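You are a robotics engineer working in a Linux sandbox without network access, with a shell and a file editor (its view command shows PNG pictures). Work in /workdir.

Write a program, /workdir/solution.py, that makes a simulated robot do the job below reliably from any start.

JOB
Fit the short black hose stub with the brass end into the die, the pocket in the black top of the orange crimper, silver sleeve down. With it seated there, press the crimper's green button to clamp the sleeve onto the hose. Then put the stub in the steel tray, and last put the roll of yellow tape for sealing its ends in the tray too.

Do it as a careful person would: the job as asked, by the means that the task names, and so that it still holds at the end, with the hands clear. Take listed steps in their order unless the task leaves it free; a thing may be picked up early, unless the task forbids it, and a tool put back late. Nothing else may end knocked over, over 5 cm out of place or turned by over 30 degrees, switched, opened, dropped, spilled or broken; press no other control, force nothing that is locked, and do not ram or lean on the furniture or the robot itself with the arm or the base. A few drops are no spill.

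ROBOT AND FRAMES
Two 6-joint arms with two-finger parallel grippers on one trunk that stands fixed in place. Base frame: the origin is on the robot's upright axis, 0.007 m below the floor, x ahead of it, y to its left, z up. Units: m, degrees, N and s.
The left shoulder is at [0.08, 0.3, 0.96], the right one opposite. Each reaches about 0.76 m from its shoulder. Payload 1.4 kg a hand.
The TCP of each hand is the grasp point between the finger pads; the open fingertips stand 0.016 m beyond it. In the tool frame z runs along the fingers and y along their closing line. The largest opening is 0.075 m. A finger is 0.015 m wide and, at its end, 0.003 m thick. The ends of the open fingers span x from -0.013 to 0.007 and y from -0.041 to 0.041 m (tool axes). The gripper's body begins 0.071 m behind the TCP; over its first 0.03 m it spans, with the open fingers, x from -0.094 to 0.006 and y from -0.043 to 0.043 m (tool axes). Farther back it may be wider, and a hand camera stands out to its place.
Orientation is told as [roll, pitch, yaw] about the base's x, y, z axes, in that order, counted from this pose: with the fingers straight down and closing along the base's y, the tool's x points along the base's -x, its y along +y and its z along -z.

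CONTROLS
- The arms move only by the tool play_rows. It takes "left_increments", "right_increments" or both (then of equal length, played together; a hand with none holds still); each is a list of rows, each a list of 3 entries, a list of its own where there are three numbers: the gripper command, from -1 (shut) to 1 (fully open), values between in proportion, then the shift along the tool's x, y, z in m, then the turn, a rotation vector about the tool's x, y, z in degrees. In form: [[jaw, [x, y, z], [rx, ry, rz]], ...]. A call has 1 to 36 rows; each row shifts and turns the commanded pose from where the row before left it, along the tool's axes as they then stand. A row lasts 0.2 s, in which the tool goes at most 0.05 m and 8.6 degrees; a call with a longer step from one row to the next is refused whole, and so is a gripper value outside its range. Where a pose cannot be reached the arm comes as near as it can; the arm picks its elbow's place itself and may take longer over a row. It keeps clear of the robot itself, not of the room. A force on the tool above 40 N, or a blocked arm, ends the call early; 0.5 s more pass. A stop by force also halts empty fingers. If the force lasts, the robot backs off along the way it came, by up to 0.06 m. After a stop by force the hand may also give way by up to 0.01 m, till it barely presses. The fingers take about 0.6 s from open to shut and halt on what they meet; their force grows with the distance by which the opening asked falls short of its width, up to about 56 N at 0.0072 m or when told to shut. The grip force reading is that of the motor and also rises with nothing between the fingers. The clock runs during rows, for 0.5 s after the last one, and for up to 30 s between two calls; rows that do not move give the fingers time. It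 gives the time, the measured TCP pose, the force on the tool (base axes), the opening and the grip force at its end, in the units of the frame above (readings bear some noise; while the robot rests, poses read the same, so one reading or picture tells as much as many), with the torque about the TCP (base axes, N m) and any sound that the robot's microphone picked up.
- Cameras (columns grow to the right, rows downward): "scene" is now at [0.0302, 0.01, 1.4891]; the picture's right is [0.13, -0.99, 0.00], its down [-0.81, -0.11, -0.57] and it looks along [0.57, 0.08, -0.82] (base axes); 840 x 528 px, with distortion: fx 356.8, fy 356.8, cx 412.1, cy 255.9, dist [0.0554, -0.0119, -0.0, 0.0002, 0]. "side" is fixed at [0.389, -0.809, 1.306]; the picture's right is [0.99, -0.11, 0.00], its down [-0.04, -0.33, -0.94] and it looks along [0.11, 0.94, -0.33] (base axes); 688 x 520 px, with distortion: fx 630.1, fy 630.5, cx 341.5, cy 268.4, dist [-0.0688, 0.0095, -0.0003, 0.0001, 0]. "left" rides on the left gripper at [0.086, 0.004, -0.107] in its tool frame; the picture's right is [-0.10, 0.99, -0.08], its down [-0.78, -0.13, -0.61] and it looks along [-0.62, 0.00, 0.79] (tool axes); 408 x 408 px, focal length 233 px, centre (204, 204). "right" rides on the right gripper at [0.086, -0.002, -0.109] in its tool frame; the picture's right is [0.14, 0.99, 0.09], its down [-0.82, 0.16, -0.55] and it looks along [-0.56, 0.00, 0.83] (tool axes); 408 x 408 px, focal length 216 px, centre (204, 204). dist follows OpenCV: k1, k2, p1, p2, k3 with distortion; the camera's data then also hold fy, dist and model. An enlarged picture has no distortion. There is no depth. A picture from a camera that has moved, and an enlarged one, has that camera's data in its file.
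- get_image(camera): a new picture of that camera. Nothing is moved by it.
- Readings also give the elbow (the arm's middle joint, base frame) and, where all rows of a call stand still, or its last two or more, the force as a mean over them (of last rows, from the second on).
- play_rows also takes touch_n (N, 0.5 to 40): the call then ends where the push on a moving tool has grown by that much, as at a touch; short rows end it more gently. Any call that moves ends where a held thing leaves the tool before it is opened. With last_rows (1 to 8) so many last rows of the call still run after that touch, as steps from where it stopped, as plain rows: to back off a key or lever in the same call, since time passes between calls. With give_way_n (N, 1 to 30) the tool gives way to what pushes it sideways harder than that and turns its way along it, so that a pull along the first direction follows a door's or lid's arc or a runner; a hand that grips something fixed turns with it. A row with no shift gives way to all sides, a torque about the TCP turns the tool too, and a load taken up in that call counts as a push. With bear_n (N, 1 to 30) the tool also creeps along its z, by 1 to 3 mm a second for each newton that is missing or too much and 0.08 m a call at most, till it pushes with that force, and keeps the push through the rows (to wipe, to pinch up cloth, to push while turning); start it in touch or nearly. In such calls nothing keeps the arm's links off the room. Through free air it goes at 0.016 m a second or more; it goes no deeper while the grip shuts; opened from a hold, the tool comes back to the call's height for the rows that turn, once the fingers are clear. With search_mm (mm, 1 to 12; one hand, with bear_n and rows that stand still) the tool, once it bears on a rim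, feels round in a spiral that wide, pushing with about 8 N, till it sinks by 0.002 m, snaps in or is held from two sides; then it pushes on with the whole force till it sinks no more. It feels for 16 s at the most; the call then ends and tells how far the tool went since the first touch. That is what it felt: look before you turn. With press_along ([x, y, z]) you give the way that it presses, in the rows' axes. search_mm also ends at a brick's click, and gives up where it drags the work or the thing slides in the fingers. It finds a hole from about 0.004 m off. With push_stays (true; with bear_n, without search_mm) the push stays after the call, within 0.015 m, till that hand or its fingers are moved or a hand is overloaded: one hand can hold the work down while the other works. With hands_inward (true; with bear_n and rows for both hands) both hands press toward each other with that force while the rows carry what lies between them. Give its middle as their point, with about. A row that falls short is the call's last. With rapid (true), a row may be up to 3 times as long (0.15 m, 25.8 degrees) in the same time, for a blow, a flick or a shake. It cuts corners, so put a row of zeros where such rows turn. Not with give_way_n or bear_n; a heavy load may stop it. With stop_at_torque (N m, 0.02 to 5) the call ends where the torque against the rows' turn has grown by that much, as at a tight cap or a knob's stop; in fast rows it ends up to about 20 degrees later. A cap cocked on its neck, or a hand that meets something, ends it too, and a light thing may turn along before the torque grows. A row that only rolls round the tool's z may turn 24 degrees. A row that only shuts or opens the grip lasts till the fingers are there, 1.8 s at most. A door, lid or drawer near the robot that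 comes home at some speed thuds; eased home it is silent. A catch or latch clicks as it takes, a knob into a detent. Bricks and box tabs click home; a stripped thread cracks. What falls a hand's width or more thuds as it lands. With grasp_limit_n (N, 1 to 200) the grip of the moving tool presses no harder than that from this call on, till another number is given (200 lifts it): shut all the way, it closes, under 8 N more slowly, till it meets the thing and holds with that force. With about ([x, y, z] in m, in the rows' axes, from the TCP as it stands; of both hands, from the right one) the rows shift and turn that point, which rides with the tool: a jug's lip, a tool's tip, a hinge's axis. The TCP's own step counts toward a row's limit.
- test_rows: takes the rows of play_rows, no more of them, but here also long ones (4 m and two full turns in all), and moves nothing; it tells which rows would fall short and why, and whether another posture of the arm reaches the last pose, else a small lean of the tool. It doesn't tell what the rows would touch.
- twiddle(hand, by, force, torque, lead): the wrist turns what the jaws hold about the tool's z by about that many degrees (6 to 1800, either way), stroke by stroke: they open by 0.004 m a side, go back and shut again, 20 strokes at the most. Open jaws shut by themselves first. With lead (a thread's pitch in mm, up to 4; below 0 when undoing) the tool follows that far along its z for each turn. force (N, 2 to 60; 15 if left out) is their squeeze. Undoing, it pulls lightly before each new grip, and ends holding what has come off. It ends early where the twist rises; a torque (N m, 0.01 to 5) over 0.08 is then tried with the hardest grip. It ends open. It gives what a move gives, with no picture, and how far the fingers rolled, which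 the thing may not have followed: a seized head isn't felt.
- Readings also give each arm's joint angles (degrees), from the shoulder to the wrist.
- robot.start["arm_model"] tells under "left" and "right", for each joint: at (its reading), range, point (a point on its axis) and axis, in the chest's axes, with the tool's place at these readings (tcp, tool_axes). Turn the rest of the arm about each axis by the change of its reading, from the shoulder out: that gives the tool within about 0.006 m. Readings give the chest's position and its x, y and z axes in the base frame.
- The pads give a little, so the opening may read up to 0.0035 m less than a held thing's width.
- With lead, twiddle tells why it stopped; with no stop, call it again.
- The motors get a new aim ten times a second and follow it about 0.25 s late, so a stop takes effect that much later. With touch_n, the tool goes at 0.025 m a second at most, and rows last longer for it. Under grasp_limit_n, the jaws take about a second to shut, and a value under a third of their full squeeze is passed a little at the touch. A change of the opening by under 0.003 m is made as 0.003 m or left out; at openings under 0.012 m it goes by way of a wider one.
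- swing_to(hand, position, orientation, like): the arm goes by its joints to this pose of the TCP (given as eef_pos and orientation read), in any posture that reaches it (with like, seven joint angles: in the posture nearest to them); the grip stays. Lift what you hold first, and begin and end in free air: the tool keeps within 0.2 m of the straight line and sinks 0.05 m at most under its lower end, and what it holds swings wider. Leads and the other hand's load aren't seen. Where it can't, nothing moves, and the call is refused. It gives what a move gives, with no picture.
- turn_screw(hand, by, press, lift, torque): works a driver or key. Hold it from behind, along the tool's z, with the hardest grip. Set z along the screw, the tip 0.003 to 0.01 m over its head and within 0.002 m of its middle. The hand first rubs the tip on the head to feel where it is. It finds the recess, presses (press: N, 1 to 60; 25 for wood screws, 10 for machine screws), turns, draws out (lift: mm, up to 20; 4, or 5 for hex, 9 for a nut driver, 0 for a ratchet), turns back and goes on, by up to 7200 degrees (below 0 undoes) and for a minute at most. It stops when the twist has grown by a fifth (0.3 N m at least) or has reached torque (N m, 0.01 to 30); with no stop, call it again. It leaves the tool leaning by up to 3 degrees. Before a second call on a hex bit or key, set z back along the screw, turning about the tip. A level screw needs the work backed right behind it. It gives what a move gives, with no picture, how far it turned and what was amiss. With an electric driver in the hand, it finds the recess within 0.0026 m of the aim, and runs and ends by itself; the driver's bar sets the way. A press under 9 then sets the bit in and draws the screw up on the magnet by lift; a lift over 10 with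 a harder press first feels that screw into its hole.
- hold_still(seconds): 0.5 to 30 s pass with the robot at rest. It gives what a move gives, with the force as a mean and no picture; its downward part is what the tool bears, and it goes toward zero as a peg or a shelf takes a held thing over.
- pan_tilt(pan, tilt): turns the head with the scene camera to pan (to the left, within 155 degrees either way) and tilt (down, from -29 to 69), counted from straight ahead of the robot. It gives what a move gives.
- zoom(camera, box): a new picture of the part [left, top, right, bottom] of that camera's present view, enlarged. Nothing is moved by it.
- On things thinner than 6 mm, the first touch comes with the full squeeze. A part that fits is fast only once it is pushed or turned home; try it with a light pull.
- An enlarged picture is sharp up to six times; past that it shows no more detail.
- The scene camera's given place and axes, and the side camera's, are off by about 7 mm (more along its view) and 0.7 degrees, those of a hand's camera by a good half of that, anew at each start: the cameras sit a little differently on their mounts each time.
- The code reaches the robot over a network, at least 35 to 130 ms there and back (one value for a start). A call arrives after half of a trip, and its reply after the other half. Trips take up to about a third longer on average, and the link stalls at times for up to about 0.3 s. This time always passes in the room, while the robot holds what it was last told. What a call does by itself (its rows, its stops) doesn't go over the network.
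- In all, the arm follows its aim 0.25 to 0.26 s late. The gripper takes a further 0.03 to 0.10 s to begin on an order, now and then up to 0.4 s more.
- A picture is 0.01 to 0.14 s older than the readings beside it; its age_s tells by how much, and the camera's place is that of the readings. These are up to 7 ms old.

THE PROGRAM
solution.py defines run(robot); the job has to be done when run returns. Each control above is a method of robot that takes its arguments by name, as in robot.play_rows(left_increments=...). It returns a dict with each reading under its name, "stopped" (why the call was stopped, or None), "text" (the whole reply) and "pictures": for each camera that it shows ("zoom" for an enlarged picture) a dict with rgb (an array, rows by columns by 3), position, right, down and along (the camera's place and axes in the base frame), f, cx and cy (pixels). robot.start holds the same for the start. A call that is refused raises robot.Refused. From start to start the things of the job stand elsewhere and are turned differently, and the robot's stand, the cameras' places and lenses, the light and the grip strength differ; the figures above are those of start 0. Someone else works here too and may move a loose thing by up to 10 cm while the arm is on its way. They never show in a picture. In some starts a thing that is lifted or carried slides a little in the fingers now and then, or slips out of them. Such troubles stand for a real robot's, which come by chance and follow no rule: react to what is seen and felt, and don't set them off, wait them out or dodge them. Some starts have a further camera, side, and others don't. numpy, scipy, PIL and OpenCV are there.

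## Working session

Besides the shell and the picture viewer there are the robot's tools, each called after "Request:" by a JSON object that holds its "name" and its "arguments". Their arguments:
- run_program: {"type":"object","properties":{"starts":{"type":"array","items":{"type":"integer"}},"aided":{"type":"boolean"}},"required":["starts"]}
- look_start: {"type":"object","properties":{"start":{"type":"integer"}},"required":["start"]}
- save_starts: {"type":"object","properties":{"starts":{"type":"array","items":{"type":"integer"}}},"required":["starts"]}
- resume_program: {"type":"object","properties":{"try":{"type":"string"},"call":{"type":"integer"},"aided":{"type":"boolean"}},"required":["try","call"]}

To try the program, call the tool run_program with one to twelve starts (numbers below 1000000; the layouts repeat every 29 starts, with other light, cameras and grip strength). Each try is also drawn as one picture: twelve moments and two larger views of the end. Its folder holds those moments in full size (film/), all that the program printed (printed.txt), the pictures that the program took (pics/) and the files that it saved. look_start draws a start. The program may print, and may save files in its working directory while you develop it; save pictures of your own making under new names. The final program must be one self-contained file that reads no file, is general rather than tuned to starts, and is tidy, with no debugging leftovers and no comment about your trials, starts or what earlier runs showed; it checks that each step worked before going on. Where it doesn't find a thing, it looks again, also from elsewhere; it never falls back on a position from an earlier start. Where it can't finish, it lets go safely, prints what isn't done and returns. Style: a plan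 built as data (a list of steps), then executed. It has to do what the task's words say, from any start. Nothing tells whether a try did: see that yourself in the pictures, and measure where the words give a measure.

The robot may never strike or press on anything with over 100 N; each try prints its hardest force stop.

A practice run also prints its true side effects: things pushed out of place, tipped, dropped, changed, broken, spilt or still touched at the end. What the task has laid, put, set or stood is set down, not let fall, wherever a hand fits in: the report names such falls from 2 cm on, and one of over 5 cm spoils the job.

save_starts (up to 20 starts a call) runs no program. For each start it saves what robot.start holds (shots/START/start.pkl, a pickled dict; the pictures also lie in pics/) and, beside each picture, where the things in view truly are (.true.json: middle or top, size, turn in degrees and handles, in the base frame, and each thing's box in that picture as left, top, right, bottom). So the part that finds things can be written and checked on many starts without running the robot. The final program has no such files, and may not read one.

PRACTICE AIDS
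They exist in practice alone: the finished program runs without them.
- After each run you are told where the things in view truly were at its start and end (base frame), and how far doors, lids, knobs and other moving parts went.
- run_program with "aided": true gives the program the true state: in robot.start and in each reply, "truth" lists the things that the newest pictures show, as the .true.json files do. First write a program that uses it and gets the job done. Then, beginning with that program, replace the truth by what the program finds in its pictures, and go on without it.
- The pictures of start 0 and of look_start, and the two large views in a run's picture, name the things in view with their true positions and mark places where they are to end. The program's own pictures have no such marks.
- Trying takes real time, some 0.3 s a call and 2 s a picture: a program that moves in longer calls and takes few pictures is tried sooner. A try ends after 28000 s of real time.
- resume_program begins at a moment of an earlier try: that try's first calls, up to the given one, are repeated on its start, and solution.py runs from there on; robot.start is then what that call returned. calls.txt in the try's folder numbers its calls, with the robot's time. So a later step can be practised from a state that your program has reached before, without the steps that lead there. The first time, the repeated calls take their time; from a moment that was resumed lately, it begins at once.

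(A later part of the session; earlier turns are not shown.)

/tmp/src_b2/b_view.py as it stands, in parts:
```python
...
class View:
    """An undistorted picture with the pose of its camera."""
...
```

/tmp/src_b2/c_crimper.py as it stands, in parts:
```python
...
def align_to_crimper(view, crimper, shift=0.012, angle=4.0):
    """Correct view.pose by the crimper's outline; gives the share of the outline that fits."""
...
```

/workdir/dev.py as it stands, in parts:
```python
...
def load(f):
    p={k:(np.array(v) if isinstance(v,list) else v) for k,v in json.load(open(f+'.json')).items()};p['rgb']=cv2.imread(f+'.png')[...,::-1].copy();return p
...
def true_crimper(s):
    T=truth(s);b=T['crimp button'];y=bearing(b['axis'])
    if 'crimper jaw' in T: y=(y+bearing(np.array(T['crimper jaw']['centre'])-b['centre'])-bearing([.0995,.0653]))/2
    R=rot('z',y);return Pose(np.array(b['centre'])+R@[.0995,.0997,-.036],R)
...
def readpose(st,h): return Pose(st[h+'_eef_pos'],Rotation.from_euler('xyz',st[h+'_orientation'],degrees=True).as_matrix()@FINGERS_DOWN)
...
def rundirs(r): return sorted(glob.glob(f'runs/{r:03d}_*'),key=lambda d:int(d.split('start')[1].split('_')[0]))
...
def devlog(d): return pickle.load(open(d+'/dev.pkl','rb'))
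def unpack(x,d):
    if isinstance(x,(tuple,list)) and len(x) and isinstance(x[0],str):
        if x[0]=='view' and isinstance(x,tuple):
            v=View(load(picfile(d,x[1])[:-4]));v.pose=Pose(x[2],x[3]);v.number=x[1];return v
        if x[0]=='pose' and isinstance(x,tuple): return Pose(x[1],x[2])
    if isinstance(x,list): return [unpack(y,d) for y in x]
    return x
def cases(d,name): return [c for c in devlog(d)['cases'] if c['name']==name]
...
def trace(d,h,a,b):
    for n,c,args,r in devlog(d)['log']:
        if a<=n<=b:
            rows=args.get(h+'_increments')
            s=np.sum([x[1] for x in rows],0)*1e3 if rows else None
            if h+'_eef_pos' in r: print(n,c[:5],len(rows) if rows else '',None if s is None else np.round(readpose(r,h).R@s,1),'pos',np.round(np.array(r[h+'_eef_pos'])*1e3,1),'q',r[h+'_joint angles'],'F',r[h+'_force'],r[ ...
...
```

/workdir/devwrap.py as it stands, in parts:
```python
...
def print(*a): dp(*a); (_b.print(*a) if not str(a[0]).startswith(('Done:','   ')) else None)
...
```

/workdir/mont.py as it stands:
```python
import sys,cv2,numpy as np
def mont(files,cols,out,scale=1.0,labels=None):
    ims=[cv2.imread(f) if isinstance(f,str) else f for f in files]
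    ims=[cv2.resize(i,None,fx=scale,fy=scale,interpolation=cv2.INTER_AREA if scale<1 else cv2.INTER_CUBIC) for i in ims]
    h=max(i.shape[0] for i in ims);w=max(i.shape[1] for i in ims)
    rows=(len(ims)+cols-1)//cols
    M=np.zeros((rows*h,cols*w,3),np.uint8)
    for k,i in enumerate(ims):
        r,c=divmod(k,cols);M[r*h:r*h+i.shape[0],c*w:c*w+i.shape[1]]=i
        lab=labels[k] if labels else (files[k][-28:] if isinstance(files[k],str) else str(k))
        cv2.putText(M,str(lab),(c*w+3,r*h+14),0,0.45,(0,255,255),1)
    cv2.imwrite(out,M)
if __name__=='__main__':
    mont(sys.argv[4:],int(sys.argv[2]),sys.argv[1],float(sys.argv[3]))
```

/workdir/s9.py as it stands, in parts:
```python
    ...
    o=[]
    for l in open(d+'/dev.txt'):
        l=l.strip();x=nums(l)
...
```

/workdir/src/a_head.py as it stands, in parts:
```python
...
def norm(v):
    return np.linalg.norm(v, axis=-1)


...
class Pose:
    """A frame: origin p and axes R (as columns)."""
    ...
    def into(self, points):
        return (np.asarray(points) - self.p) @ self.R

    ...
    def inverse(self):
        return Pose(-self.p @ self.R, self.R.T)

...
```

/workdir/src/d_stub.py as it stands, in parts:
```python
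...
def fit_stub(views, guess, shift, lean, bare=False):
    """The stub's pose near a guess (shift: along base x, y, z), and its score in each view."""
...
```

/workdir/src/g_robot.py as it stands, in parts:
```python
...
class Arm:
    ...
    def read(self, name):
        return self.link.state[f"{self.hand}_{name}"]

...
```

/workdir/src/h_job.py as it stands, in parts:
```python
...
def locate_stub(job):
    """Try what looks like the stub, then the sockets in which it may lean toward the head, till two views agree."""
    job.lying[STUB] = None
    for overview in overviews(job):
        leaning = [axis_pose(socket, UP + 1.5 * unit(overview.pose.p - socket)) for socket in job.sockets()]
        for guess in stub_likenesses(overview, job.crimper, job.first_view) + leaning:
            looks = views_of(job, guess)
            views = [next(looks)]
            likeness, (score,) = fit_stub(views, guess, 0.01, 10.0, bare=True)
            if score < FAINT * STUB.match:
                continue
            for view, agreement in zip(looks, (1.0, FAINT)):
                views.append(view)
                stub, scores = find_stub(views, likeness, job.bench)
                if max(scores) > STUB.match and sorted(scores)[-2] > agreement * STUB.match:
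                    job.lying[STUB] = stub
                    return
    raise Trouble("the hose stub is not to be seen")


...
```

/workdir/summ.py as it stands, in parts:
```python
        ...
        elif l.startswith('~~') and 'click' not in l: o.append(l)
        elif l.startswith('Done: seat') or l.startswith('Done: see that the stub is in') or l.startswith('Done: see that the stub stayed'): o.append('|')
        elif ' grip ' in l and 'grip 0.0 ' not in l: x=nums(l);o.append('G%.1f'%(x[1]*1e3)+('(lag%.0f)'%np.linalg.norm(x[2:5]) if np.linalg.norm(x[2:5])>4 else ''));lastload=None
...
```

View /tmp/a.png

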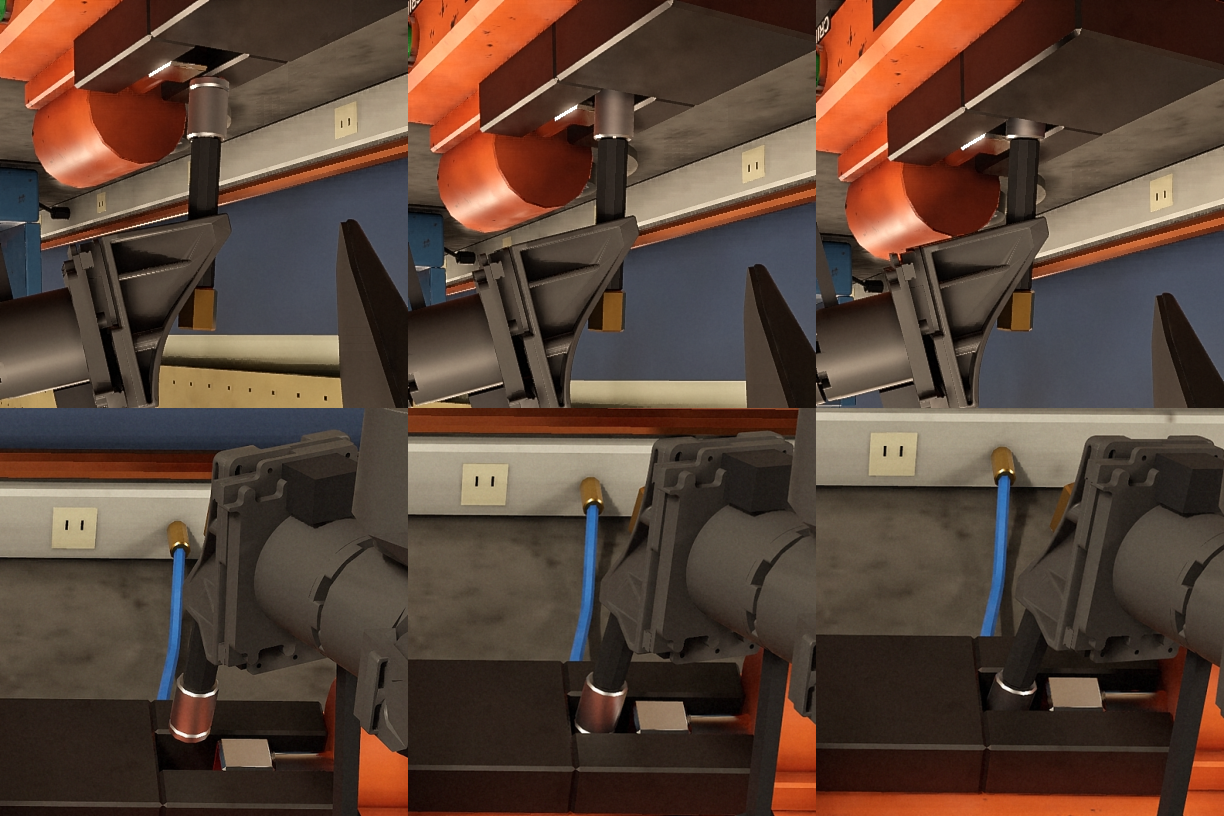

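```bash
cd /workdir && cat > t20.py <<'E'
from dev import *
for r in map(int,sys.argv[1:]):
    for d in rundirs(r):
        try: L=open(d+'/dev.txt').read().split('\n')
        except: continue
        for i,l in enumerate(L):
            if l.startswith('Done: seat'):
                F=[x for x in L[:i] if 'fit_stub' in x][-4:]
                G=[x for x in L[i:] if 'fit_stub' in x][:1]
                f=lambda x:x.split('foot ')[1].split(' err')[0].replace('(true ','/').replace(')','')
                print(d[5:],' | '.join(f(x) for x in F[1:]),' >> ',' '.join(f(x) for x in G))
E
python3 t20.py 29 33 34 36
```

```text
029_start126 [  0.9  -2.  101.2] lean 5.5 /None | [-0.8 -0.8 72.3] lean 2.4 /None | [ 1.8  1.7 63.3] lean 2.6 /None  >>  [-0.5  0.9 59.3] lean 0.4 /None
029_start127 [ -0.1   0.  103.2] lean 0.4 /None | [ 0.2  0.5 79.8] lean 0.5 /None | [-3.   2.  60.7] lean 1.5 /None  >>  [-3.6  1.7 58.5] lean 1.1 /None
029_start128 [ -0.8  -0.1 101.1] lean 0.3 /None | [-1.  -0.6 76.2] lean 0.3 /None | [ 2.6  0.6 59. ] lean 0.6 /None  >>  [ 2.3  1.3 58.8] lean 0.6 /None
029_start129 [  0.4   0.8 114. ] lean 4.9 /None | [-0.9  0.8 82. ] lean 2.7 /None | [ 0.7 -2.2 58.3] lean 3.2 /None  >>  [ 2.7 -4.4 58.9] lean 0.9 /None
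029_start130 [ -0.9  -1.  103.1] lean 0.4 /None | [-1.6 -2.  75.6] lean 1.5 /None | [ 1.1 -2.1 59.6] lean 1.8 /None  >>  [ 0.6 -0.5 58.5] lean 0.6 /None
029_start131 [  0.4   1.3 103.2] lean 0.7 /None | [-2.3  0.5 75.5] lean 1.6 /None | [ 0.2 -1.2 58.9] lean 0.4 /None  >>  [ 1.2  0.3 58.5] lean 1.4 /None
029_start132 [  1.4  -0.9 100.8] lean 0.3 /None | [ 3.6 -0.6 78.4] lean 1.6 /None | [ 3.1 -1.8 58.6] lean 0.8 /None  >>  [ 1.7 -2.2 58.8] lean 0.9 /None
029_start133 [ -0.6   0.1 103.9] lean 0.9 /None | [-2.4 -3.1 77. ] lean 3.0 /None | [ 0.3 -0.5 58.6] lean 0.7 /None  >>  [ 0.2 -0.7 58.6] lean 0.9 /None
029_start134 [ -0.2   0.2 103.9] lean 0.4 /None | [ 0.8  3.  79. ] lean 0.3 /None | [ 0.4  2.8 58.9] lean 0.4 /None  >>  [-1.9  2.7 58.6] lean 1.0 /None
033_start290 [  0.9   0.  102.1] lean 0.1 /None | [-0.3 -0.3 76.3] lean 1.1 /None | [ 1.7  0.  59.4] lean 0.4 /None  >>  [ 1.1  2.3 58.8] lean 0.6 /None
033_start291 [  1.3  -1.  102.5] lean 1.8 /None | [ 1.6 -1.6 68.6] lean 1.2 /None | [ 1.7 -2.  59.1] lean 0.3 /None  >>  [ 1.8 -1.2 58.8] lean 1.0 /None
033_start292 [-3.6 -0.6 96. ] lean 11.0 /None | [-2.9 -1.7 76.6] lean 9.0 /None | [-0.9 -2.2 62.5] lean 9.5 /None  >>  [-1.  -0.1 58.5] lean 0.8 /None
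033_start293 [ 1.6 -0.3 94.3] lean 1.2 /None | [ 1.7 -1.7 75.5] lean 0.3 /None | [ 0.7 -0.7 58.5] lean 0.5 /None  >>  [ 0.3 -0.6 58.4] lean 0.8 /None
033_start294 [  1.1  -1.4 102.5] lean 0.5 /None | [ 0.8 -3.4 76.1] lean 0.4 /None | [ 1.4 -0.6 59.1] lean 0.4 /None  >>  [ 1.8  0.  58.5] lean 0.8 /None
033_start295 [  0.2  -0.9 102.7] lean 0.3 /None | [ 0.6 -3.1 80. ] lean 3.8 /None | [ 2.2 -1.  61.5] lean 4.1 /None  >>  [ 1.   1.3 58.8] lean 0.5 /None
033_start296 [  0.1  -1.  104.3] lean 1.3 /None | [-2.4  0.4 75.4] lean 0.7 /None | [ 1.   0.8 59.1] lean 1.3 /None  >>  [ 0.8  1.6 58.8] lean 1.0 /None
033_start297 [  1.1  -1.3 101.5] lean 0.2 /None | [ 0.4  0.7 83.1] lean 2.1 /None | [ 4.  -2.4 59.4] lean 0.8 /None  >>  [ 4.2 -1.4 58.5] lean 0.5 /None
033_start298 [  1.3  -1.2 102.4] lean 0.6 /None | [ 1.2  1.6 82.9] lean 0.5 /None | [ 0.6  1.1 58.9] lean 0.3 /None  >>  [ 0.1  0.9 58.2] lean 1.4 /None
033_start299 [ -1.8   0.6 105. ] lean 1.4 /None | [-2.4  3.2 84.5] lean 1.4 /None | [ 1.9  0.3 59. ] lean 0.4 /None  >>  [ 0.5  2.  58.7] lean 1.2 /None
033_start300 [-0.4 -1.  98.1] lean 6.8 /None | [ 0.8  4.2 89.7] lean 6.6 /None | [ 1.  -1.2 60. ] lean 3.8 /None  >>  [-1.3  1.  58.7] lean 0.7 /None
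033_start301 [  1.1  -0.4 103.3] lean 1.7 /None | [-1.1 -0.3 77. ] lean 0.3 /None | [ 1.2  0.1 59.1] lean 2.2 /None  >>  [ 2.1  0.3 58.6] lean 1.0 /None
034_start302 [  1.2   1.8 102.5] lean 0.5 /1 | [ 0.5  0.7 79.4] lean 0.3 /1 | [-0.1  0.4 59. ] lean 0.5 /1  >>  [-0.7  0.8 58.9] lean 0.6 /0
034_start303 [ 1.5 -0.1 94.8] lean 3.9 /4 | [ 0.1  0.4 77.7] lean 1.4 /2 | [ 1.1 -0.5 58.5] lean 2.0 /2  >>  [ 0.8 -0.1 58.9] lean 1.2 /0
034_start304 [ 1.   0.6 97.5] lean 0.5 /1 | [ 0.2  0.6 74.5] lean 0.4 /1 | [ 2.   1.8 58.6] lean 0.5 /1  >>  [ 2.   1.9 58.7] lean 0.6 /0
034_start305 [ -1.2  -0.9 102.9] lean 0.3 /1 | [-0.1 -0.6 79.5] lean 0.5 /1 | [ 1.   1.2 58.5] lean 0.6 /1  >>  [ 0.5  2.5 58.4] lean 0.9 /0
034_start306 [  1.8  -0.5 104.2] lean 0.8 /1 | [ 1.5 -0.7 80.3] lean 0.7 /0 | [ 0.4  0.1 59.1] lean 0.5 /1  >>  [ 0.4  0.4 58.7] lean 1.0 /0
034_start307 [  1.2   0.6 100.5] lean 0.3 /1 | [ 0.8  0.1 81.4] lean 0.4 /1 | [ 0.7  0.3 59. ] lean 1.0 /1  >>  [ 1.   0.3 58.7] lean 1.1 /0
034_start308 [  1.7  -1.1 103.4] lean 1.2 /1 | [-1.   0.5 76.8] lean 0.9 /2 | [ 1.9 -0.5 59.2] lean 0.5 /1  >>  [ 1.7 -0.1 58.9] lean 0.7 /0
034_start321 [ -0.6  -0.5 103.6] lean 9.7 /11 | [-3.9 -4.5 80.6] lean 7.2 /8 | [ 0.9 -1.8 60.8] lean 7.8 /8  >>  [ 1.9 -2.3 58.9] lean 1.1 /0
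036_start24 [-2.   0.7 96.5] lean 9.1 /10 | [ 2.  -2.4 75.5] lean 2.7 /3 | [ 0.6 -2.4 58.2] lean 0.2 /0  >>  [-0.9 -1.9 58.5] lean 0.8 /0
036_start53 [ -1.3  -0.4 101.4] lean 3.4 /4 | [ 0.9 -0.3 75.5] lean 3.4 /2 | [ 3.6  0.1 60.3] lean 1.7 /3  >>  [ 3.3  0.6 58.6] lean 1.0 /0
```

```bash
cd /workdir && cat > t21.py <<'E'
from dev import *
d='runs/035_start24'
F=sorted((f[:-4] for f in glob.glob(d+'/pics/*.png') if '/000_' not in f),key=lambda f:int(f.split('/')[-1].split('_')[0]))
V={int(f.split('/')[-1].split('_')[0]):View(load(f)) for f in F}
for n,v in V.items(): print(n,v.size,np.round(v.given.p,3),round(float(np.mean(v.f))),end=' | ')
print()
C=true_crimper(24)
heads=[n for n,v in V.items() if v.size[0]>500]
v=V[heads[1]];print(align_to_crimper(v,C,0.06,5.0));hc=v.given.inverse()@v.pose
ls=[n for n,v in V.items() if norm(v.given.p-V[97].given.p)<.005];print(ls)
v=V[ls[0]];print(align_to_crimper(v,C,0.02,5.0),align_to_crimper(v,C,0.006,1.5));lc=v.given.inverse()@v.pose
for n in ls[1:]:
    a,h=V[n],V[n+1];a.pose=a.given@lc;h.pose=h.given@hc
    best=None
    for z in (.059,.08,.10,.125):
        g=Pose(C.out(UP*z),np.eye(3))
        s,sc=fit_stub([h,a],g,0.012,8.0)
        if best is None or np.mean(sc)>best[0]: best=np.mean(sc),s
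    s=best[1];print(n,round(best[0],2),C.into(s.p)*1e3,np.degrees(s.R[:,2]@C.R)[:2])
E
python3 t21.py; grep -n -A14 "Done: pick up the stub" runs/036_start24/dev.txt | cut -c1-200
```

```text
4 [408 408] [0.261 0.313 1.096] 413 | 9 [408 408] [ 0.259 -0.304  1.091] 426 | 14 [840 528] [0.038 0.012 1.499] 378 | 15 [840 526] [0.038 0.012 1.499] 1414 | 17 [408 408] [0.306 0.259 1.151] 422 | 20 [408 408] [0.417 0.286 1.118] 349 | 24 [408 408] [ 0.283 -0.189  1.151] 362 | 26 [408 408] [ 0.362 -0.215  1.081] 315 | 29 [840 528] [0.038 0.012 1.499] 378 | 30 [840 526] [0.038 0.012 1.499] 1196 | 31 [840 528] [0.038 0.012 1.499] 378 | 32 [840 526] [0.038 0.012 1.499] 2276 | 33 [840 528] [0.038 0.012 1.499] 378 | 34 [840 526] [0.038 0.012 1.499] 1746 | 37 [408 408] [ 0.2   -0.197  1.16 ] 422 | 44 [408 408] [ 0.345 -0.105  0.931] 297 | 47 [408 408] [ 0.376 -0.082  0.92 ] 261 | 54 [408 408] [ 0.379 -0.078  0.992] 241 | 57 [408 408] [0.421 0.324 1.13 ] 385 | 58 [408 408] [ 0.379 -0.078  0.992] 241 | 60 [408 408] [ 0.608 -0.102  1.037] 240 | 67 [408 408] [0.421 0.324 1.13 ] 791 | 68 [840 526] [0.038 0.012 1.499] 1900 | 75 [408 408] [0.421 0.324 1.13 ] 785 | 76 [840 526] [0.038 0.012 1.499] 1899 | 82 [408 408] [0.421 0.324 1.13 ] 785 | 83 [840 526] [0.038 0.012 1.499] 1886 | 90 [408 408] [0.421 0.324 1.13 ] 785 | 91 [840 526] [0.038 0.012 1.499] 1886 | 93 [408 408] [0.421 0.324 1.13 ] 791 | 94 [840 526] [0.038 0.012 1.499] 1940 | 97 [408 408] [0.421 0.324 1.13 ] 791 | 98 [840 526] [0.038 0.012 1.499] 1996 | 
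26:Done: pick up the stub.
27-   [47] align_to_crimper 0.0s 0.94
28-   [48] fit_stub 0.1s score [0.62] foot [-240.3   58.8   78.1] lean 1.6 (true 1) err [2.7 0.6 5.1]
29-   [48] fit_stub 0.1s score [0.62] foot [-239.9   59.1   78.2] lean 1.8 (true 1) err [2.9 0.7 5.1]
30-   [48] slid 0.4 mid [16.1 -0.5  8.2] axis [-94.7  -0.2 -32.2] open 0.0172
31-   [50] fit_stub 0.1s score [0.6] foot [  2.1   1.1 136.2] lean 8.1 (true 3) err [ 8.1  1.7 12.5]
32-   [50] fit_stub 0.1s score [0.61] foot [ -1.4   0.4 136.9] lean 10.6 (true 3) err [ 2.1 -1.6 12.6]
33-   [50] slid 4.8 mid [15.5 -0.1 10.4] axis [-93.6   0.4 -35.3] open 0.0172
34-   [57] fit_stub 0.3s score [0.46, 0.65] foot [-10.4  -3.5 116.9] lean 3.5 (true 3) err [-0.5  0.2 -1.2]
35-   [64] fit_stub 0.3s score [0.44, 0.64] foot [ -0.2  -1.9 148.6] lean 9.0 (true 8) err [-2.6  1.9 -0.4]
36-   [71] fit_stub 0.3s score [0.48, 0.63] foot [  2.8  -0.1 110.2] lean 10.4 (true 5) err [-6.9  7.8  0.9]
37-   [78] fit_stub 0.3s score [0.5, 0.59] foot [-2.   0.7 96.5] lean 9.1 (true 10) err [-0.2  0.7 -0.5]
38-   [81] fit_stub 0.3s score [0.43, 0.58] foot [ 2.  -2.4 75.5] lean 2.7 (true 3) err [-0.1 -0.7 -1.6]
39-   [84] fit_stub 0.3s score [0.39, 0.59] foot [ 0.6 -2.4 58.2] lean 0.2 (true 0) err [ 0.1 -1.5 -1.8]
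40-     offset [3.9 6.  6.3] q2 25Traceback (most recent call last):
  File "/workdir/t21.py", line 7, in <module>
    C=true_crimper(24)
  File "/workdir/dev.py", line 13, in true_crimper
    T=truth(s);b=T['crimp button'];y=bearing(b['axis'])
                 ~^^^^^^^^^^^^^^^^
KeyError: 'crimp button'
```

```bash
cd /workdir && sed -i "s/^C=true_crimper(24)/C=Pose([.7313,-.0345,.877],rot('z',6.6))/; /^for n,v in V.items(): print/d" t21.py && python3 t21.py; python3 - <<'E'
import os;os.chdir('/workdir')
exec(open('dev.py').read())
trace('runs/036_start24','right',49,90)
E
```

```text
0.9226519337016574
[57, 67, 75, 82, 90, 93, 97]
0.9410029498525073 0.9410029498525073
67 0.51 [ -9.7229  -6.645  124.2098] [-8.8882  9.352 ]
75 0.5 [ -4.0449  -0.7956 106.1558] [-6.8163  4.6688]
82 0.49 [ -0.6907  -2.4054 104.6855] [-3.4672 -1.3597]
90 0.52 [  1.7472  -0.53   107.7657] [-7.9052  4.7257]
93 0.47 [ 0.352   2.0371 79.0523] [-0.7953 -4.8968]
97 0.45 [ 2.5186  3.0229 60.9815] [ 1.7849 -9.4112]
49 play_ 10 [231.8 -58.1  50.9] pos [ 713.4  -40.4 1108.3] q [20.1, 57.4, 0.0, 24.4, 19.2, 82.8, -1.9] F [-12.2, -3.3, -4.7] 0.0172
51 play_ 3 [-3.5 -2.1  4.3] pos [ 711.6  -41.2 1096.4] q [20.1, 55.6, 0.0, 29.3, 17.4, 82.8, -1.8] F [-1.9, 0.3, -2.8] 0.0172
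52 play_ 2 [  4.6   1.5 -14.3] pos [ 715.2  -40.8 1107.4] q [20.0, 57.0, 0.0, 25.9, 17.5, 82.7, -1.7] F [-7.4, -2.3, -2.3] 0.0172
53 play_ 2 [ -3.3  -1.2 -15.8] pos [ 713.8  -41.1 1081.5] q [20.0, 58.1, 0.0, 26.3, 20.0, 82.6, -1.7] F [-8.5, -2.1, -4.4] 0.0172
54 play_ 2 [-2.2 -2.6 29.2] pos [ 714.6  -41.7 1096.3] q [20.0, 57.7, 0.0, 25.3, 19.2, 83.0, -1.6] F [-1.8, 0.1, -3.3] 0.0172
55 play_ 2 [-1.1  1.9  1.2] pos [ 714.8  -41.  1096.6] q [20.0, 57.2, 0.0, 26.5, 18.2, 82.8, -1.6] F [4.4, 1.5, -0.6] 0.0172
58 play_ 3 [11.8  2.8 -6.4] pos [ 720.   -37.9 1113.7] q [19.8, 58.2, 0.0, 24.2, 15.6, 82.0, -0.7] F [-4.2, -0.8, -0.8] 0.0172
59 play_ 2 [ -1.6  -2.7 -16.8] pos [ 721.9  -38.4 1085.2] q [19.8, 59.0, 0.0, 26.5, 15.8, 82.2, -0.3] F [5.9, 3.5, 1.7] 0.0172
60 play_ 2 [-5.8 -3.1 41.7] pos [ 720.9  -41.2 1120.8] q [19.5, 57.9, 0.0, 24.1, 15.0, 81.9, -0.5] F [8.5, 3.0, 1.7] 0.0172
61 play_ 2 [ -1.2   2.5 -41.2] pos [ 721.9  -40.1 1088.4] q [19.7, 58.7, 0.0, 26.6, 15.8, 82.6, -0.5] F [4.9, 1.7, 1.6] 0.0172
62 play_ 2 [-6.6 -0.3 40.8] pos [ 717.6  -40.3 1126.8] q [19.8, 58.3, 0.0, 21.6, 17.3, 82.3, -0.4] F [-2.1, -0.9, -0.8] 0.0172
65 play_ 4 [  6.4  -1.2 -56.4] pos [ 726.1  -40.1 1080. ] q [19.1, 59.6, 0.0, 27.1, 14.1, 81.1, 2.0] F [-7.3, -2.1, -3.0] 0.0172
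66 play_ 2 [-3.6 -1.3 23.6] pos [ 725.2  -40.9 1080.3] q [19.1, 58.7, 0.0, 28.7, 13.4, 81.1, 1.9] F [6.2, 3.5, -0.3] 0.0172
67 play_ 2 [  1.7   0.9 -19.7] pos [ 725.7  -40.7 1079.2] q [19.1, 59.0, 0.0, 28.3, 13.5, 81.1, 1.7] F [4.7, 1.7, 1.2] 0.0172
68 play_ 2 [-0.2  0.3  1.8] pos [ 725.2  -41.1 1080.8] q [19.1, 58.9, 0.0, 28.1, 13.8, 81.1, 1.7] F [-6.3, -1.8, -2.9] 0.0172
69 play_ 2 [0.5 0.6 0.6] pos [ 725.8  -39.9 1086. ] q [19.1, 59.7, 0.0, 26.1, 14.3, 80.7, 1.5] F [2.4, 0.0, 0.4] 0.0172
72 play_ 3 [ 3.2 -9.  -7.3] pos [ 729.3  -50.8 1079.9] q [17.0, 61.4, 0.0, 23.7, 15.9, 77.2, 7.5] F [-8.2, -2.2, -2.7] 0.0172
73 play_ 2 [2.1 1.  2.8] pos [ 733.1  -49.6 1078.9] q [17.0, 62.9, 0.0, 21.6, 15.6, 77.3, 8.1] F [0.8, 0.7, -0.5] 0.0172
74 play_ 2 [-6.  -1.5 10.8] pos [ 728.4  -51.8 1080.3] q [16.9, 63.2, 0.0, 19.2, 19.3, 77.2, 8.0] F [6.4, 2.1, -0.7] 0.0172
75 play_ 2 [  4.8   4.5 -22.8] pos [ 732.3  -48.  1063.5] q [17.2, 62.9, 0.0, 23.7, 15.4, 77.3, 8.1] F [1.2, 0.4, 0.1] 0.0172
76 play_ 2 [-5.8 -2.4 23.4] pos [ 730.   -49.1 1074.9] q [17.1, 62.2, 0.0, 22.8, 16.4, 77.3, 8.0] F [4.1, 1.0, -1.8] 0.0172
79 play_ 6 [ -2.1  13.5 -15.2] pos [ 727.8  -37.7 1056.1] q [19.6, 59.8, 0.0, 30.6, 12.0, 81.9, 0.4] F [9.5, 2.8, -0.8] 0.0172
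82 play_ 6 [  1.9   3.  -45.4] pos [ 729.8  -33.4 1037.7] q [20.2, 64.0, 0.0, 24.6, 16.3, 83.1, -0.7] F [-7.1, -2.6, -2.9] 0.0172
85 play_ 2 [-1.2 -3.2 -2.8] pos [ 730.8  -34.6 1038.6] q [20.0, 65.6, 0.0, 21.1, 18.3, 83.0, -0.7] F [4.4, 1.2, 1.3] 0.0172
86 play_ 1 [0. 0. 0.] pos [ 731.   -35.1 1038.2] q [20.0, 65.5, 0.0, 21.5, 18.1, 83.0, -0.7] F [0.7, 0.1, -0.5] 0.036
87 play_ 7 [-50.8 -28.3  26. ] pos [ 679.8  -60.  1050.5] q [19.3, 41.0, 0.0, 63.6, 0.7, 82.1, -0.8] F [7.6, 2.6, 1.2] 0.036
88 play_ 1 [0. 0. 0.] pos [ 679.8  -60.  1050.5] q [19.3, 41.0, 0.0, 63.6, 0.7, 82.2, -0.8] F [6.6, 3.1, 0.1] 0.0
89 play_ 18 [ -98.7 -106.   -94.3] pos [ 578.3 -150.9  921.4] q [25.3, 30.1, 0.0, 119.8, -42.4, 107.2, -64.4] F [0.3, -1.0, 2.1] 0.0
90 play_ 3 [33.   2.8  1.2] pos [ 608.2 -147.5  921.1] q [24.0, 34.5, 0.0, 111.6, -38.2, 105.7, -64.9] F [-4.4, -1.2, 1.1] 0.0
```

```bash
cd /workdir && cat src/d_stub.py | sed -n 1,140p; grep -n "def " src/b_view.py src/a_head.py
```

```text
# ----------------------------------------------------------------- hose stub
# Its frame: origin at the sleeve's end, z toward the brass end.

STUB_LENGTH = 0.150
STUB_RADIUS = 0.012
COLLAR_END = 0.0055
SLEEVE_END, SLEEVE_RADIUS, CRIMPED_RADIUS = 0.036, 0.0116, 0.0099
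BRASS_START, BRASS_RADIUS = 0.1275, 0.0112
HOSE_MIDDLE, HOSE_RADIUS = 0.082, 0.0085
END_ON = 0.45    # sine of the angle to the line of sight under which a picture tells little


def along_stub(stub, distance):
    return stub.p + np.multiply.outer(distance, stub.R[:, 2])


def lean_of(stub):
    return np.degrees(np.arccos(np.clip(stub.R[2, 2], -1, 1)))


def brassiness(rgb):
    r, g, b = np.moveaxis(rgb, -1, 0)
    hue = (g - b) / np.maximum(r - b, 1)
    return np.clip(((r - b) / (r + 10) - 0.25) / 0.3, 0, 1) * np.clip((hue - 0.2) / 0.15, 0, 1)


def blackness(rgb):
    high, low = rgb.max(-1), rgb.min(-1)
    return np.clip((130 - high) / 60, 0, 1) * np.clip((45 - (high - low)) / 20, 0, 1)


class StubsInView:
    """What a picture shows where stubs with these feet and axes would be; width is that of the edges sought."""

    def __init__(self, view, feet, axes, width):
        eye = view.pose.p - feet
        self.view, self.width = view, width
        self.eye_level = (eye * axes).sum(1)
        near = eye - axes * self.eye_level[:, None]
        self.broadside = norm(near) / norm(eye - axes * HOSE_MIDDLE)
        self.feet, self.axes, self.near = feet[:, None], axes[:, None], unit(near)[:, None]
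        self.side = np.cross(self.axes, self.near)

    def surface(self, level, toward, aside):
        return self.feet + self.axes * level[..., None] + self.near * toward[..., None] + self.side * aside[..., None]

    def edges(self, points, outward, lighter_outward):
        strength, lighter = self.view.contrast(points, outward, self.width)
        return (strength * np.where(lighter, 1, 0.4) if lighter_outward else strength).mean(1)

    def flanks(self, start, end, radius, count, dark=False):
        level, sign = np.repeat(np.linspace(start, end, count), 2), np.tile([-1.0, 1.0], count)
        return self.edges(self.surface(level, 0 * sign, radius * sign), self.side * sign[:, None], dark)

    def rim(self, level, from_above, from_below, light_side=0):
        radius = np.where(self.eye_level > level, from_above, from_below)[:, None]
        angle = np.radians([-35, -12, 12, 35])
        points = self.surface(np.full(4, level), radius * np.cos(angle), radius * np.sin(angle))
        return self.edges(points, self.axes * (light_side or 1), light_side != 0)

    def face(self, start, end, radius, count):
        level, angle = np.repeat(np.linspace(start, end, count), 2), np.tile([-0.6, 0.6], count)
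        return self.view.colours(self.surface(level, radius * np.cos(angle), radius * np.sin(angle)))

    def sleeve_flanks(self, radius):
        return self.flanks(COLLAR_END + 0.003, SLEEVE_END - 0.003, radius, 4)


def stub_score(view, feet, axes, width, bare):
    """How well stubs with these feet and axes match a picture, from 0 to 1; bare: nothing covers the hose."""
    stubs = StubsInView(view, feet, axes, width)
    edges = (0.29 * stubs.flanks(SLEEVE_END + 0.008, BRASS_START - 0.008, HOSE_RADIUS, 10, dark=True)
             + 0.10 * stubs.flanks(BRASS_START + 0.004, STUB_LENGTH - 0.004, BRASS_RADIUS, 3)
             + 0.11 * stubs.sleeve_flanks(STUB.sleeve_radius)
             + 0.04 * stubs.flanks(0.0015, COLLAR_END - 0.0015, STUB_RADIUS, 2)
             + 0.14 * stubs.rim(BRASS_START, BRASS_RADIUS, BRASS_RADIUS, light_side=1)
             + 0.08 * stubs.rim(STUB_LENGTH, -BRASS_RADIUS, BRASS_RADIUS)
             + 0.19 * stubs.rim(SLEEVE_END, HOSE_RADIUS, CRIMPED_RADIUS, light_side=-1)
             + 0.05 * stubs.rim(0.0, SLEEVE_RADIUS, -SLEEVE_RADIUS))
    nut = stubs.face(BRASS_START + 0.004, STUB_LENGTH - 0.004, BRASS_RADIUS, 3)
    hose = stubs.face(SLEEVE_END + 0.005 + width, BRASS_START - 0.005 - width, HOSE_RADIUS, 8)
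    sleeve = stubs.face(0.018, SLEEVE_END - 0.004, CRIMPED_RADIUS, 2)
    brass = np.maximum(brassiness(nut), np.clip((nut[..., 1] - 225) / 30, 0, 0.8)).mean(1)
    uneven = np.clip(np.log(hose.max(-1) + TONE_FLOOR).reshape(-1, 8, 2).std(1).mean(1) - 0.04, 0, 0.2) * bare
    not_silver = np.maximum(brassiness(sleeve), blackness(1.2 * sleeve)).mean(1) * (axes[:, 2] < 0.7)
    colouring = (0.4 + 0.6 * blackness(hose).mean(1)) * (1 - 1.3 * uneven) * (1 - 0.3 * not_silver ** 2)
    return (0.85 * edges + 0.15 * brass) * colouring * np.minimum(stubs.broadside / END_ON, 1)


def fit_stub(views, guess, shift, lean, bare=False):
    """The stub's pose near a guess (shift: along base x, y, z), and its score in each view."""
    middle = along_stub(guess, STUB_LENGTH / 2)

    def place(x):
        axes = unit(guess.R[:, 2] + np.radians(x[:, 3:]) @ guess.R[:, :2].T)
        return middle + x[:, :3] - axes * STUB_LENGTH / 2, axes

    def score(x, width):
        return sum(stub_score(view, *place(x), width, bare) for view in views)

    best, _ = search(score, np.r_[shift * np.ones(3), lean, lean], 0.004, 0.0006)
    feet, axes = place(best[None])
    stub = Pose(feet[0], turn_between(guess.R[:, 2], axes[0]) @ guess.R)
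    return stub, [stub_score(view, feet, axes, 0.001, bare)[0] for view in views]


def likely_hose(view, crimper, before):
    """Pixels on the bench that are black, and part of a streak or new since an earlier picture."""
    bench = crimper.p[2]
    breadth = 2 * HOSE_RADIUS * view.f / view.depth(view.at_height(view.size / 2, bench))
    tone = np.log(blur(view.rgb, 1.0).max(-1) + TONE_FLOOR)
    disc = cv2.getStructuringElement(cv2.MORPH_ELLIPSE, (2 * int(breadth) + 1,) * 2)
    streaks = np.minimum(cv2.morphologyEx(tone, cv2.MORPH_BLACKHAT, disc), 0.3)
    change = norm(view.tones(view.grid(1), 1.0) - before.tones(before.pixels(view.at_height(view.grid(1), bench)), 1.0))
    interest = blur((streaks + 3 * blur(np.minimum(change, 0.3), breadth)) * blackness(view.rgb), breadth / 4)
    pixels = view.grid(breadth / 2.5).reshape(-1, 2)
    x, y, _ = crimper.into(view.at_height(pixels, bench + 0.05)).T
    pixels = pixels[(np.abs(x + 0.1) < 0.3) & (np.abs(y - 0.1) < 0.55)]
    return pixels[np.argsort(-sample(interest, pixels))[:300]]


def stub_likenesses(view, crimper, before):
    """Poses of the stub that match one picture, the best first; their depth is still open."""
    pixels = likely_hose(view, crimper, before)
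    ways = [rot("z", 137.5 * k) @ [np.sqrt(1 - z * z), 0, z] for k, z in enumerate(np.linspace(1, -0.4, 350))]
    feet = [view.at_height(pixels, crimper.p[2] + 0.015 + HOSE_MIDDLE * abs(way[2])) - HOSE_MIDDLE * way
            for way in ways]
    axes = [np.tile(way, (len(pixels), 1)) for way in ways]
    scores = np.concatenate([stub_score(view, *stubs, 0.005, bare=True) for stubs in zip(feet, axes)])
    feet, axes = np.vstack(feet), np.vstack(axes)
    ends = view.pixels(np.stack([feet, feet + axes * STUB_LENGTH], 1))
    hoses = view.pixels(feet[:, None] + axes[:, None] * (HOSE_MIDDLE + np.array([[-0.025], [0.025]])))
    scores[np.isfinite(LABEL.hit(crimper.into(view.pose.p), view.rays(hoses) @ crimper.R)).all(1)] = 0
    guesses = []
    for _ in range(10):
        best = scores.argmax()
        guesses.append(axis_pose(feet[best], axes[best]))
        scores[norm(ends - ends[best]).max(1) < 0.025 * view.f] = 0
src/b_view.py:11:    def __init__(self, picture):
src/b_view.py:28:    def hide(self, points):
src/b_view.py:34:    def depth(self, points):
src/b_view.py:37:    def pixels(self, points, pose=None):
src/b_view.py:41:    def rays(self, pixels):
src/b_view.py:45:    def at_height(self, pixels, z):
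src/b_view.py:49:    def inside(self, pixels, margin=2):
src/b_view.py:52:    def tones(self, pixels, softness):
src/b_view.py:59:    def contrast(self, points, outward, width):
src/b_view.py:73:    def colours(self, points):
src/b_view.py:76:    def grid(self, step):
src/b_view.py:80:def sample(image, pixels):
src/b_view.py:89:def blur(image, sigma):
src/b_view.py:93:def peaks(response):
src/b_view.py:102:def falling_edges(image, pixels, normals, reach):
src/b_view.py:109:def robust_fit(misses, start, spread, scale):
src/b_view.py:121:def search(score, spread, coarse, fine, count=2000, pull=0.004):
src/b_view.py:135:def blobs(mask, least):
src/a_head.py:30:def norm(v):
src/a_head.py:34:def unit(v):
src/a_head.py:39:def flat(v):
src/a_head.py:43:def bearing(v):
src/a_head.py:47:def rot(axis, degrees):
src/a_head.py:56:def turn(vector):
src/a_head.py:60:def turn_vector(matrix):
src/a_head.py:64:def tool_axes(pitch, yaw):
src/a_head.py:72:    def __init__(self, p, R):
src/a_head.py:75:    def out(self, local):
src/a_head.py:78:    def into(self, points):
src/a_head.py:81:    def shifted(self, by):
src/a_head.py:84:    def inverse(self):
src/a_head.py:87:    def __matmul__(self, other):
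src/a_head.py:91:def turn_between(a, b):
src/a_head.py:96:def axis_pose(origin, axis):
```

```bash
cd /workdir && sed -n 119,134p src/b_view.py; cat > t22.py <<'E'
from dev import *
np.set_printoptions(precision=1)
for r in range(20,37):
    for d in rundirs(r):
        try: L=devlog(d)
        except: continue
        C=[c for c in cases(d,'fit_stub') if len(c['args'][0])==2 and c['args'][2]==0.006 and c['args'][3]==3.0]
        out=[]
        for c in C:
            st=[e[3] for e in L['log'] if e[0]<=c['n'] and 'right_eef_pos' in e[3]][-1]
            if not .012<st['right_gripper_width']<.022: continue
            R=readpose(st,'right').R
            g=unpack(c['args'][1],d);s=unpack(c['result'],d)[0]
            if not out: out.append('guess %.1f :'%np.degrees(g.R[:,2]@R[:,1]))
            out.append('%.1f'%np.degrees(s.R[:,2]@R[:,1]))
        if out: print(d[5:],*out)
E
python3 t22.py
```

```text
def search(score, spread, coarse, fine, count=2000, pull=0.004):
    """Parameters near zero with the best score(candidates, edge width), and that score."""
    dice = np.random.default_rng(1)
    tries = dice.normal(size=(count, len(spread))) * dice.uniform(0.3, 1.6, (count, 1))
    for width in np.r_[np.geomspace(coarse, fine, 10), [fine] * 5]:
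        value = score(tries * spread, width)
        order = np.argsort(pull * (tries ** 2).sum(1) - value)[:24]
        best = tries[order]
        a, b, c = best[dice.integers(len(best), size=(3, 300))]
        jitter = dice.normal(size=a.shape) * dice.uniform(0, 0.4, (len(a), 1)) * width / coarse
        tries = np.vstack([best, a + dice.uniform(0, 1, (len(a), 1)) * (b - c) + jitter])
    return best[0] * spread, value[order[0]]


020_start2 guess 4.5 : 3.1 3.5 4.2 2.5 1.4
020_start4 guess -2.6 : -1.6 -1.8 -1.7 -1.6
020_start6 guess -2.7 : -0.3 -0.4 -0.5 -0.1
020_start11 guess -1.0 : -0.6 1.0 0.3 -0.6 -0.8
020_start12 guess -2.7 : -2.1 -1.9 -1.8 -1.8
020_start13 guess 1.2 : 4.0 4.5 2.6 1.7
021_start0 guess -1.7 : -1.8 -1.6 -1.3 -1.7 -1.4 -1.4 -1.6
021_start1 guess -3.0 : -0.8 -1.5 1.0 1.6
021_start3 guess -1.6 : -1.8 -1.0 -1.1 -0.7 -0.8
021_start5 guess 0.0 : 2.6 1.2 1.3 1.2
021_start7 guess -6.5 : -5.8 -6.5 -6.3 -7.5
021_start8 guess -4.0 : -4.5 -3.7 -4.5 -4.6 -4.9
021_start9 guess 1.6 : 1.9 2.4 2.3 2.4 3.7 5.3
021_start14 guess -0.7 : -1.0 -1.1 -1.3 -0.5 -0.3
021_start15 guess 1.9 : 3.0 2.7 2.8 2.5
021_start16 guess -2.0 : -0.1 -0.2 -0.4 -0.2 -0.4
021_start17 guess -2.6 : -1.9 -1.4 -1.9 -1.2
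023_start2 guess 3.6 : 6.3 6.2 6.2 6.7 7.2
023_start4 guess -2.8 : -0.7 -1.2 -0.7 -1.7
023_start6 guess -2.8 : -1.5 -0.8 -1.3 -1.4 -1.2 -2.2
023_start10 guess -2.2 : -0.4 -2.4 -2.4 -2.1 -2.3
023_start11 guess -1.3 : -0.3 0.1 -0.1 -0.6
023_start12 guess -2.9 : -3.6 -2.2 0.2 -0.5
023_start13 guess 1.6 : 3.2 3.9 3.7 3.2 3.7
023_start18 guess 2.6 : 3.5 3.5 5.3 5.5 6.0
024_start58 guess -2.3 : -1.5 -1.5 -1.2 -1.1
024_start59 guess -1.3 : -0.3 0.1 0.0 0.3 0.5 0.2
024_start61 guess -2.2 : 0.1 -1.0 -0.9 -0.3 -0.7 -0.8
024_start62 guess -2.9 : -1.3 -1.5 -1.0 -2.1
024_start63 guess 0.7 : 3.9 3.6 2.7 2.4
024_start65 guess -7.1 : -5.1 -6.3 -6.3 -6.6
024_start67 guess 1.3 : 1.6 3.5 3.0 3.2 3.4 2.8
025_start65 guess -6.5 : -6.7 -6.8 -6.6 -6.9
025_start68 guess -1.5 : -0.8 -0.4 -0.0 1.2 3.6
025_start69 guess -1.4 : -0.4 1.6 -0.1 -0.9
025_start70 guess -2.6 : -0.4 0.2 -1.1 -1.1
025_start71 guess 1.5 : 3.4 3.0 2.2 3.2 3.1
025_start74 guess -1.0 : -0.3 0.5 0.2 -0.1 0.0
025_start76 guess 2.5 : 5.3 4.5 5.4 4.4 4.6
027_start73 guess 2.1 : 3.3 2.9 2.7 2.8
027_start75 guess -2.3 : -1.8 -1.7 -1.8 -2.0 -2.1
027_start87 guess -2.2 : -2.4 -2.8 -2.9 -2.6
027_start88 guess -2.1 : -0.7 -0.6 -0.1 0.0 -0.1 -0.7 -0.4
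027_start90 guess -1.5 : -1.1 -1.3 -1.4 -1.2 -1.8
027_start91 guess -1.7 : -1.5 -1.2 -1.4 -1.5
027_start92 guess 0.4 : 1.8 1.6 2.3 2.1
028_start116 guess -2.2 : -1.1 -1.9 -1.4 -1.8
028_start117 guess -3.1 : -2.4 -2.1 -2.0 -2.4
028_start118 guess 3.6 : 2.7 4.6 5.5 5.4 5.3
028_start119 guess -1.4 : -0.7 0.2 -0.6 0.1
028_start120 guess -1.2 : -1.0 -1.3 -1.1 -1.2
028_start121 guess 0.2 : 2.3 1.4 1.6 1.9 1.8
028_start122 guess -3.0 : -3.4 -3.3 -3.8 -2.2 -3.0
028_start123 guess -7.5 : -4.1 -5.2 -4.5 -5.5 -4.9
028_start124 guess -4.6 : -3.7 -4.0 -4.6 -4.2 -4.0 -4.1 -4.1
028_start125 guess 1.8 : 3.5 3.8 5.6 3.4
029_start126 guess -2.1 : -1.8 -1.4 -1.3 -1.1
029_start127 guess -0.7 : 0.4 0.9 1.0 -0.4
029_start128 guess -2.2 : -0.5 -1.2 -1.1 -1.2 -1.2
029_start129 guess 1.1 : 1.5 2.5 2.0 2.0 -0.1 -3.1
029_start130 guess -0.8 : -0.8 -0.2 0.1 0.0 1.6 3.1
029_start131 guess 2.1 : 3.3 3.0 2.2 2.0
029_start132 guess -1.0 : -0.7 -0.9 -2.3 -1.6
029_start133 guess -2.4 : -1.4 -1.8 -2.3 -2.7
029_start134 guess 2.8 : 3.7 4.2 4.1 3.9
030_start126 guess -2.1 : -0.6 2.2 1.8 1.7 1.5
031_start155 guess -1.9 : -2.2 -0.5 0.1 -2.3 -0.0
031_start157 guess -2.5 : -1.6 -1.4 -1.6 -2.1
031_start184 guess -1.9 : -0.3 0.3 0.3 -0.5 0.9
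031_start213 guess -1.8 : -0.7 1.3 2.4 2.4 1.7 2.0
031_start242 guess -2.2 : -2.9 -0.7 3.7 0.3 -2.9
032_start155 guess -2.0 : -0.5 -0.8 0.2 1.4
032_start184 guess -2.3 : 1.2 2.0 2.0 -1.4 -1.1
032_start242 guess -3.1 : -1.7 -0.4 0.3 0.6 0.8
032_start271 guess -2.1 : 0.2 -0.8 -0.8 -1.2
033_start290 guess -2.6 : 1.1 1.0 0.6 0.0
033_start291 guess -1.4 : -0.0 -0.2 -0.3 -0.6
033_start292 guess 4.8 : 7.5 7.5 6.4 6.0 7.7
033_start293 guess -1.2 : -0.2 -0.3 -0.3 -0.9
033_start294 guess -1.2 : 0.3 -0.2 -0.5 -0.7
033_start295 guess 0.4 : 0.7 0.9 4.4 8.1
033_start296 guess -3.6 : -1.2 -1.2 -0.6 -1.0 -2.4
033_start297 guess -7.2 : -3.2 -3.0 -5.3 -4.9
033_start298 guess -4.4 : -3.4 -4.3 -3.9 -3.2 -3.8 -4.2
033_start299 guess 1.8 : 3.9 5.3 3.8 3.3
033_start300 guess -2.1 : -0.1 -1.1 0.5 -1.6 1.1 1.4 2.3
033_start301 guess -0.6 : -0.4 1.4 1.2 -1.1
034_start302 guess -2.0 : -1.4 -1.1 -1.1 -1.1
034_start303 guess 1.7 : 2.7 3.2 2.5 0.6
034_start304 guess -1.2 : 0.2 0.3 0.1 0.5 0.7 -0.2
034_start305 guess 1.9 : 3.0 2.7 3.2 2.9
034_start306 guess -0.6 : -0.2 0.0 0.3 -0.4
034_start307 guess -2.1 : -1.0 -1.2 -1.3 -2.3
034_start308 guess 2.2 : 3.7 4.7 3.7 3.5
034_start321 guess 3.7 : 4.9 3.9 3.1 3.6 4.4
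036_start24 guess 0.5 : 1.4 3.7 10.7 2.0 1.2 0.8
036_start53 guess -0.5 : 0.7 0.7 3.3 3.0
```

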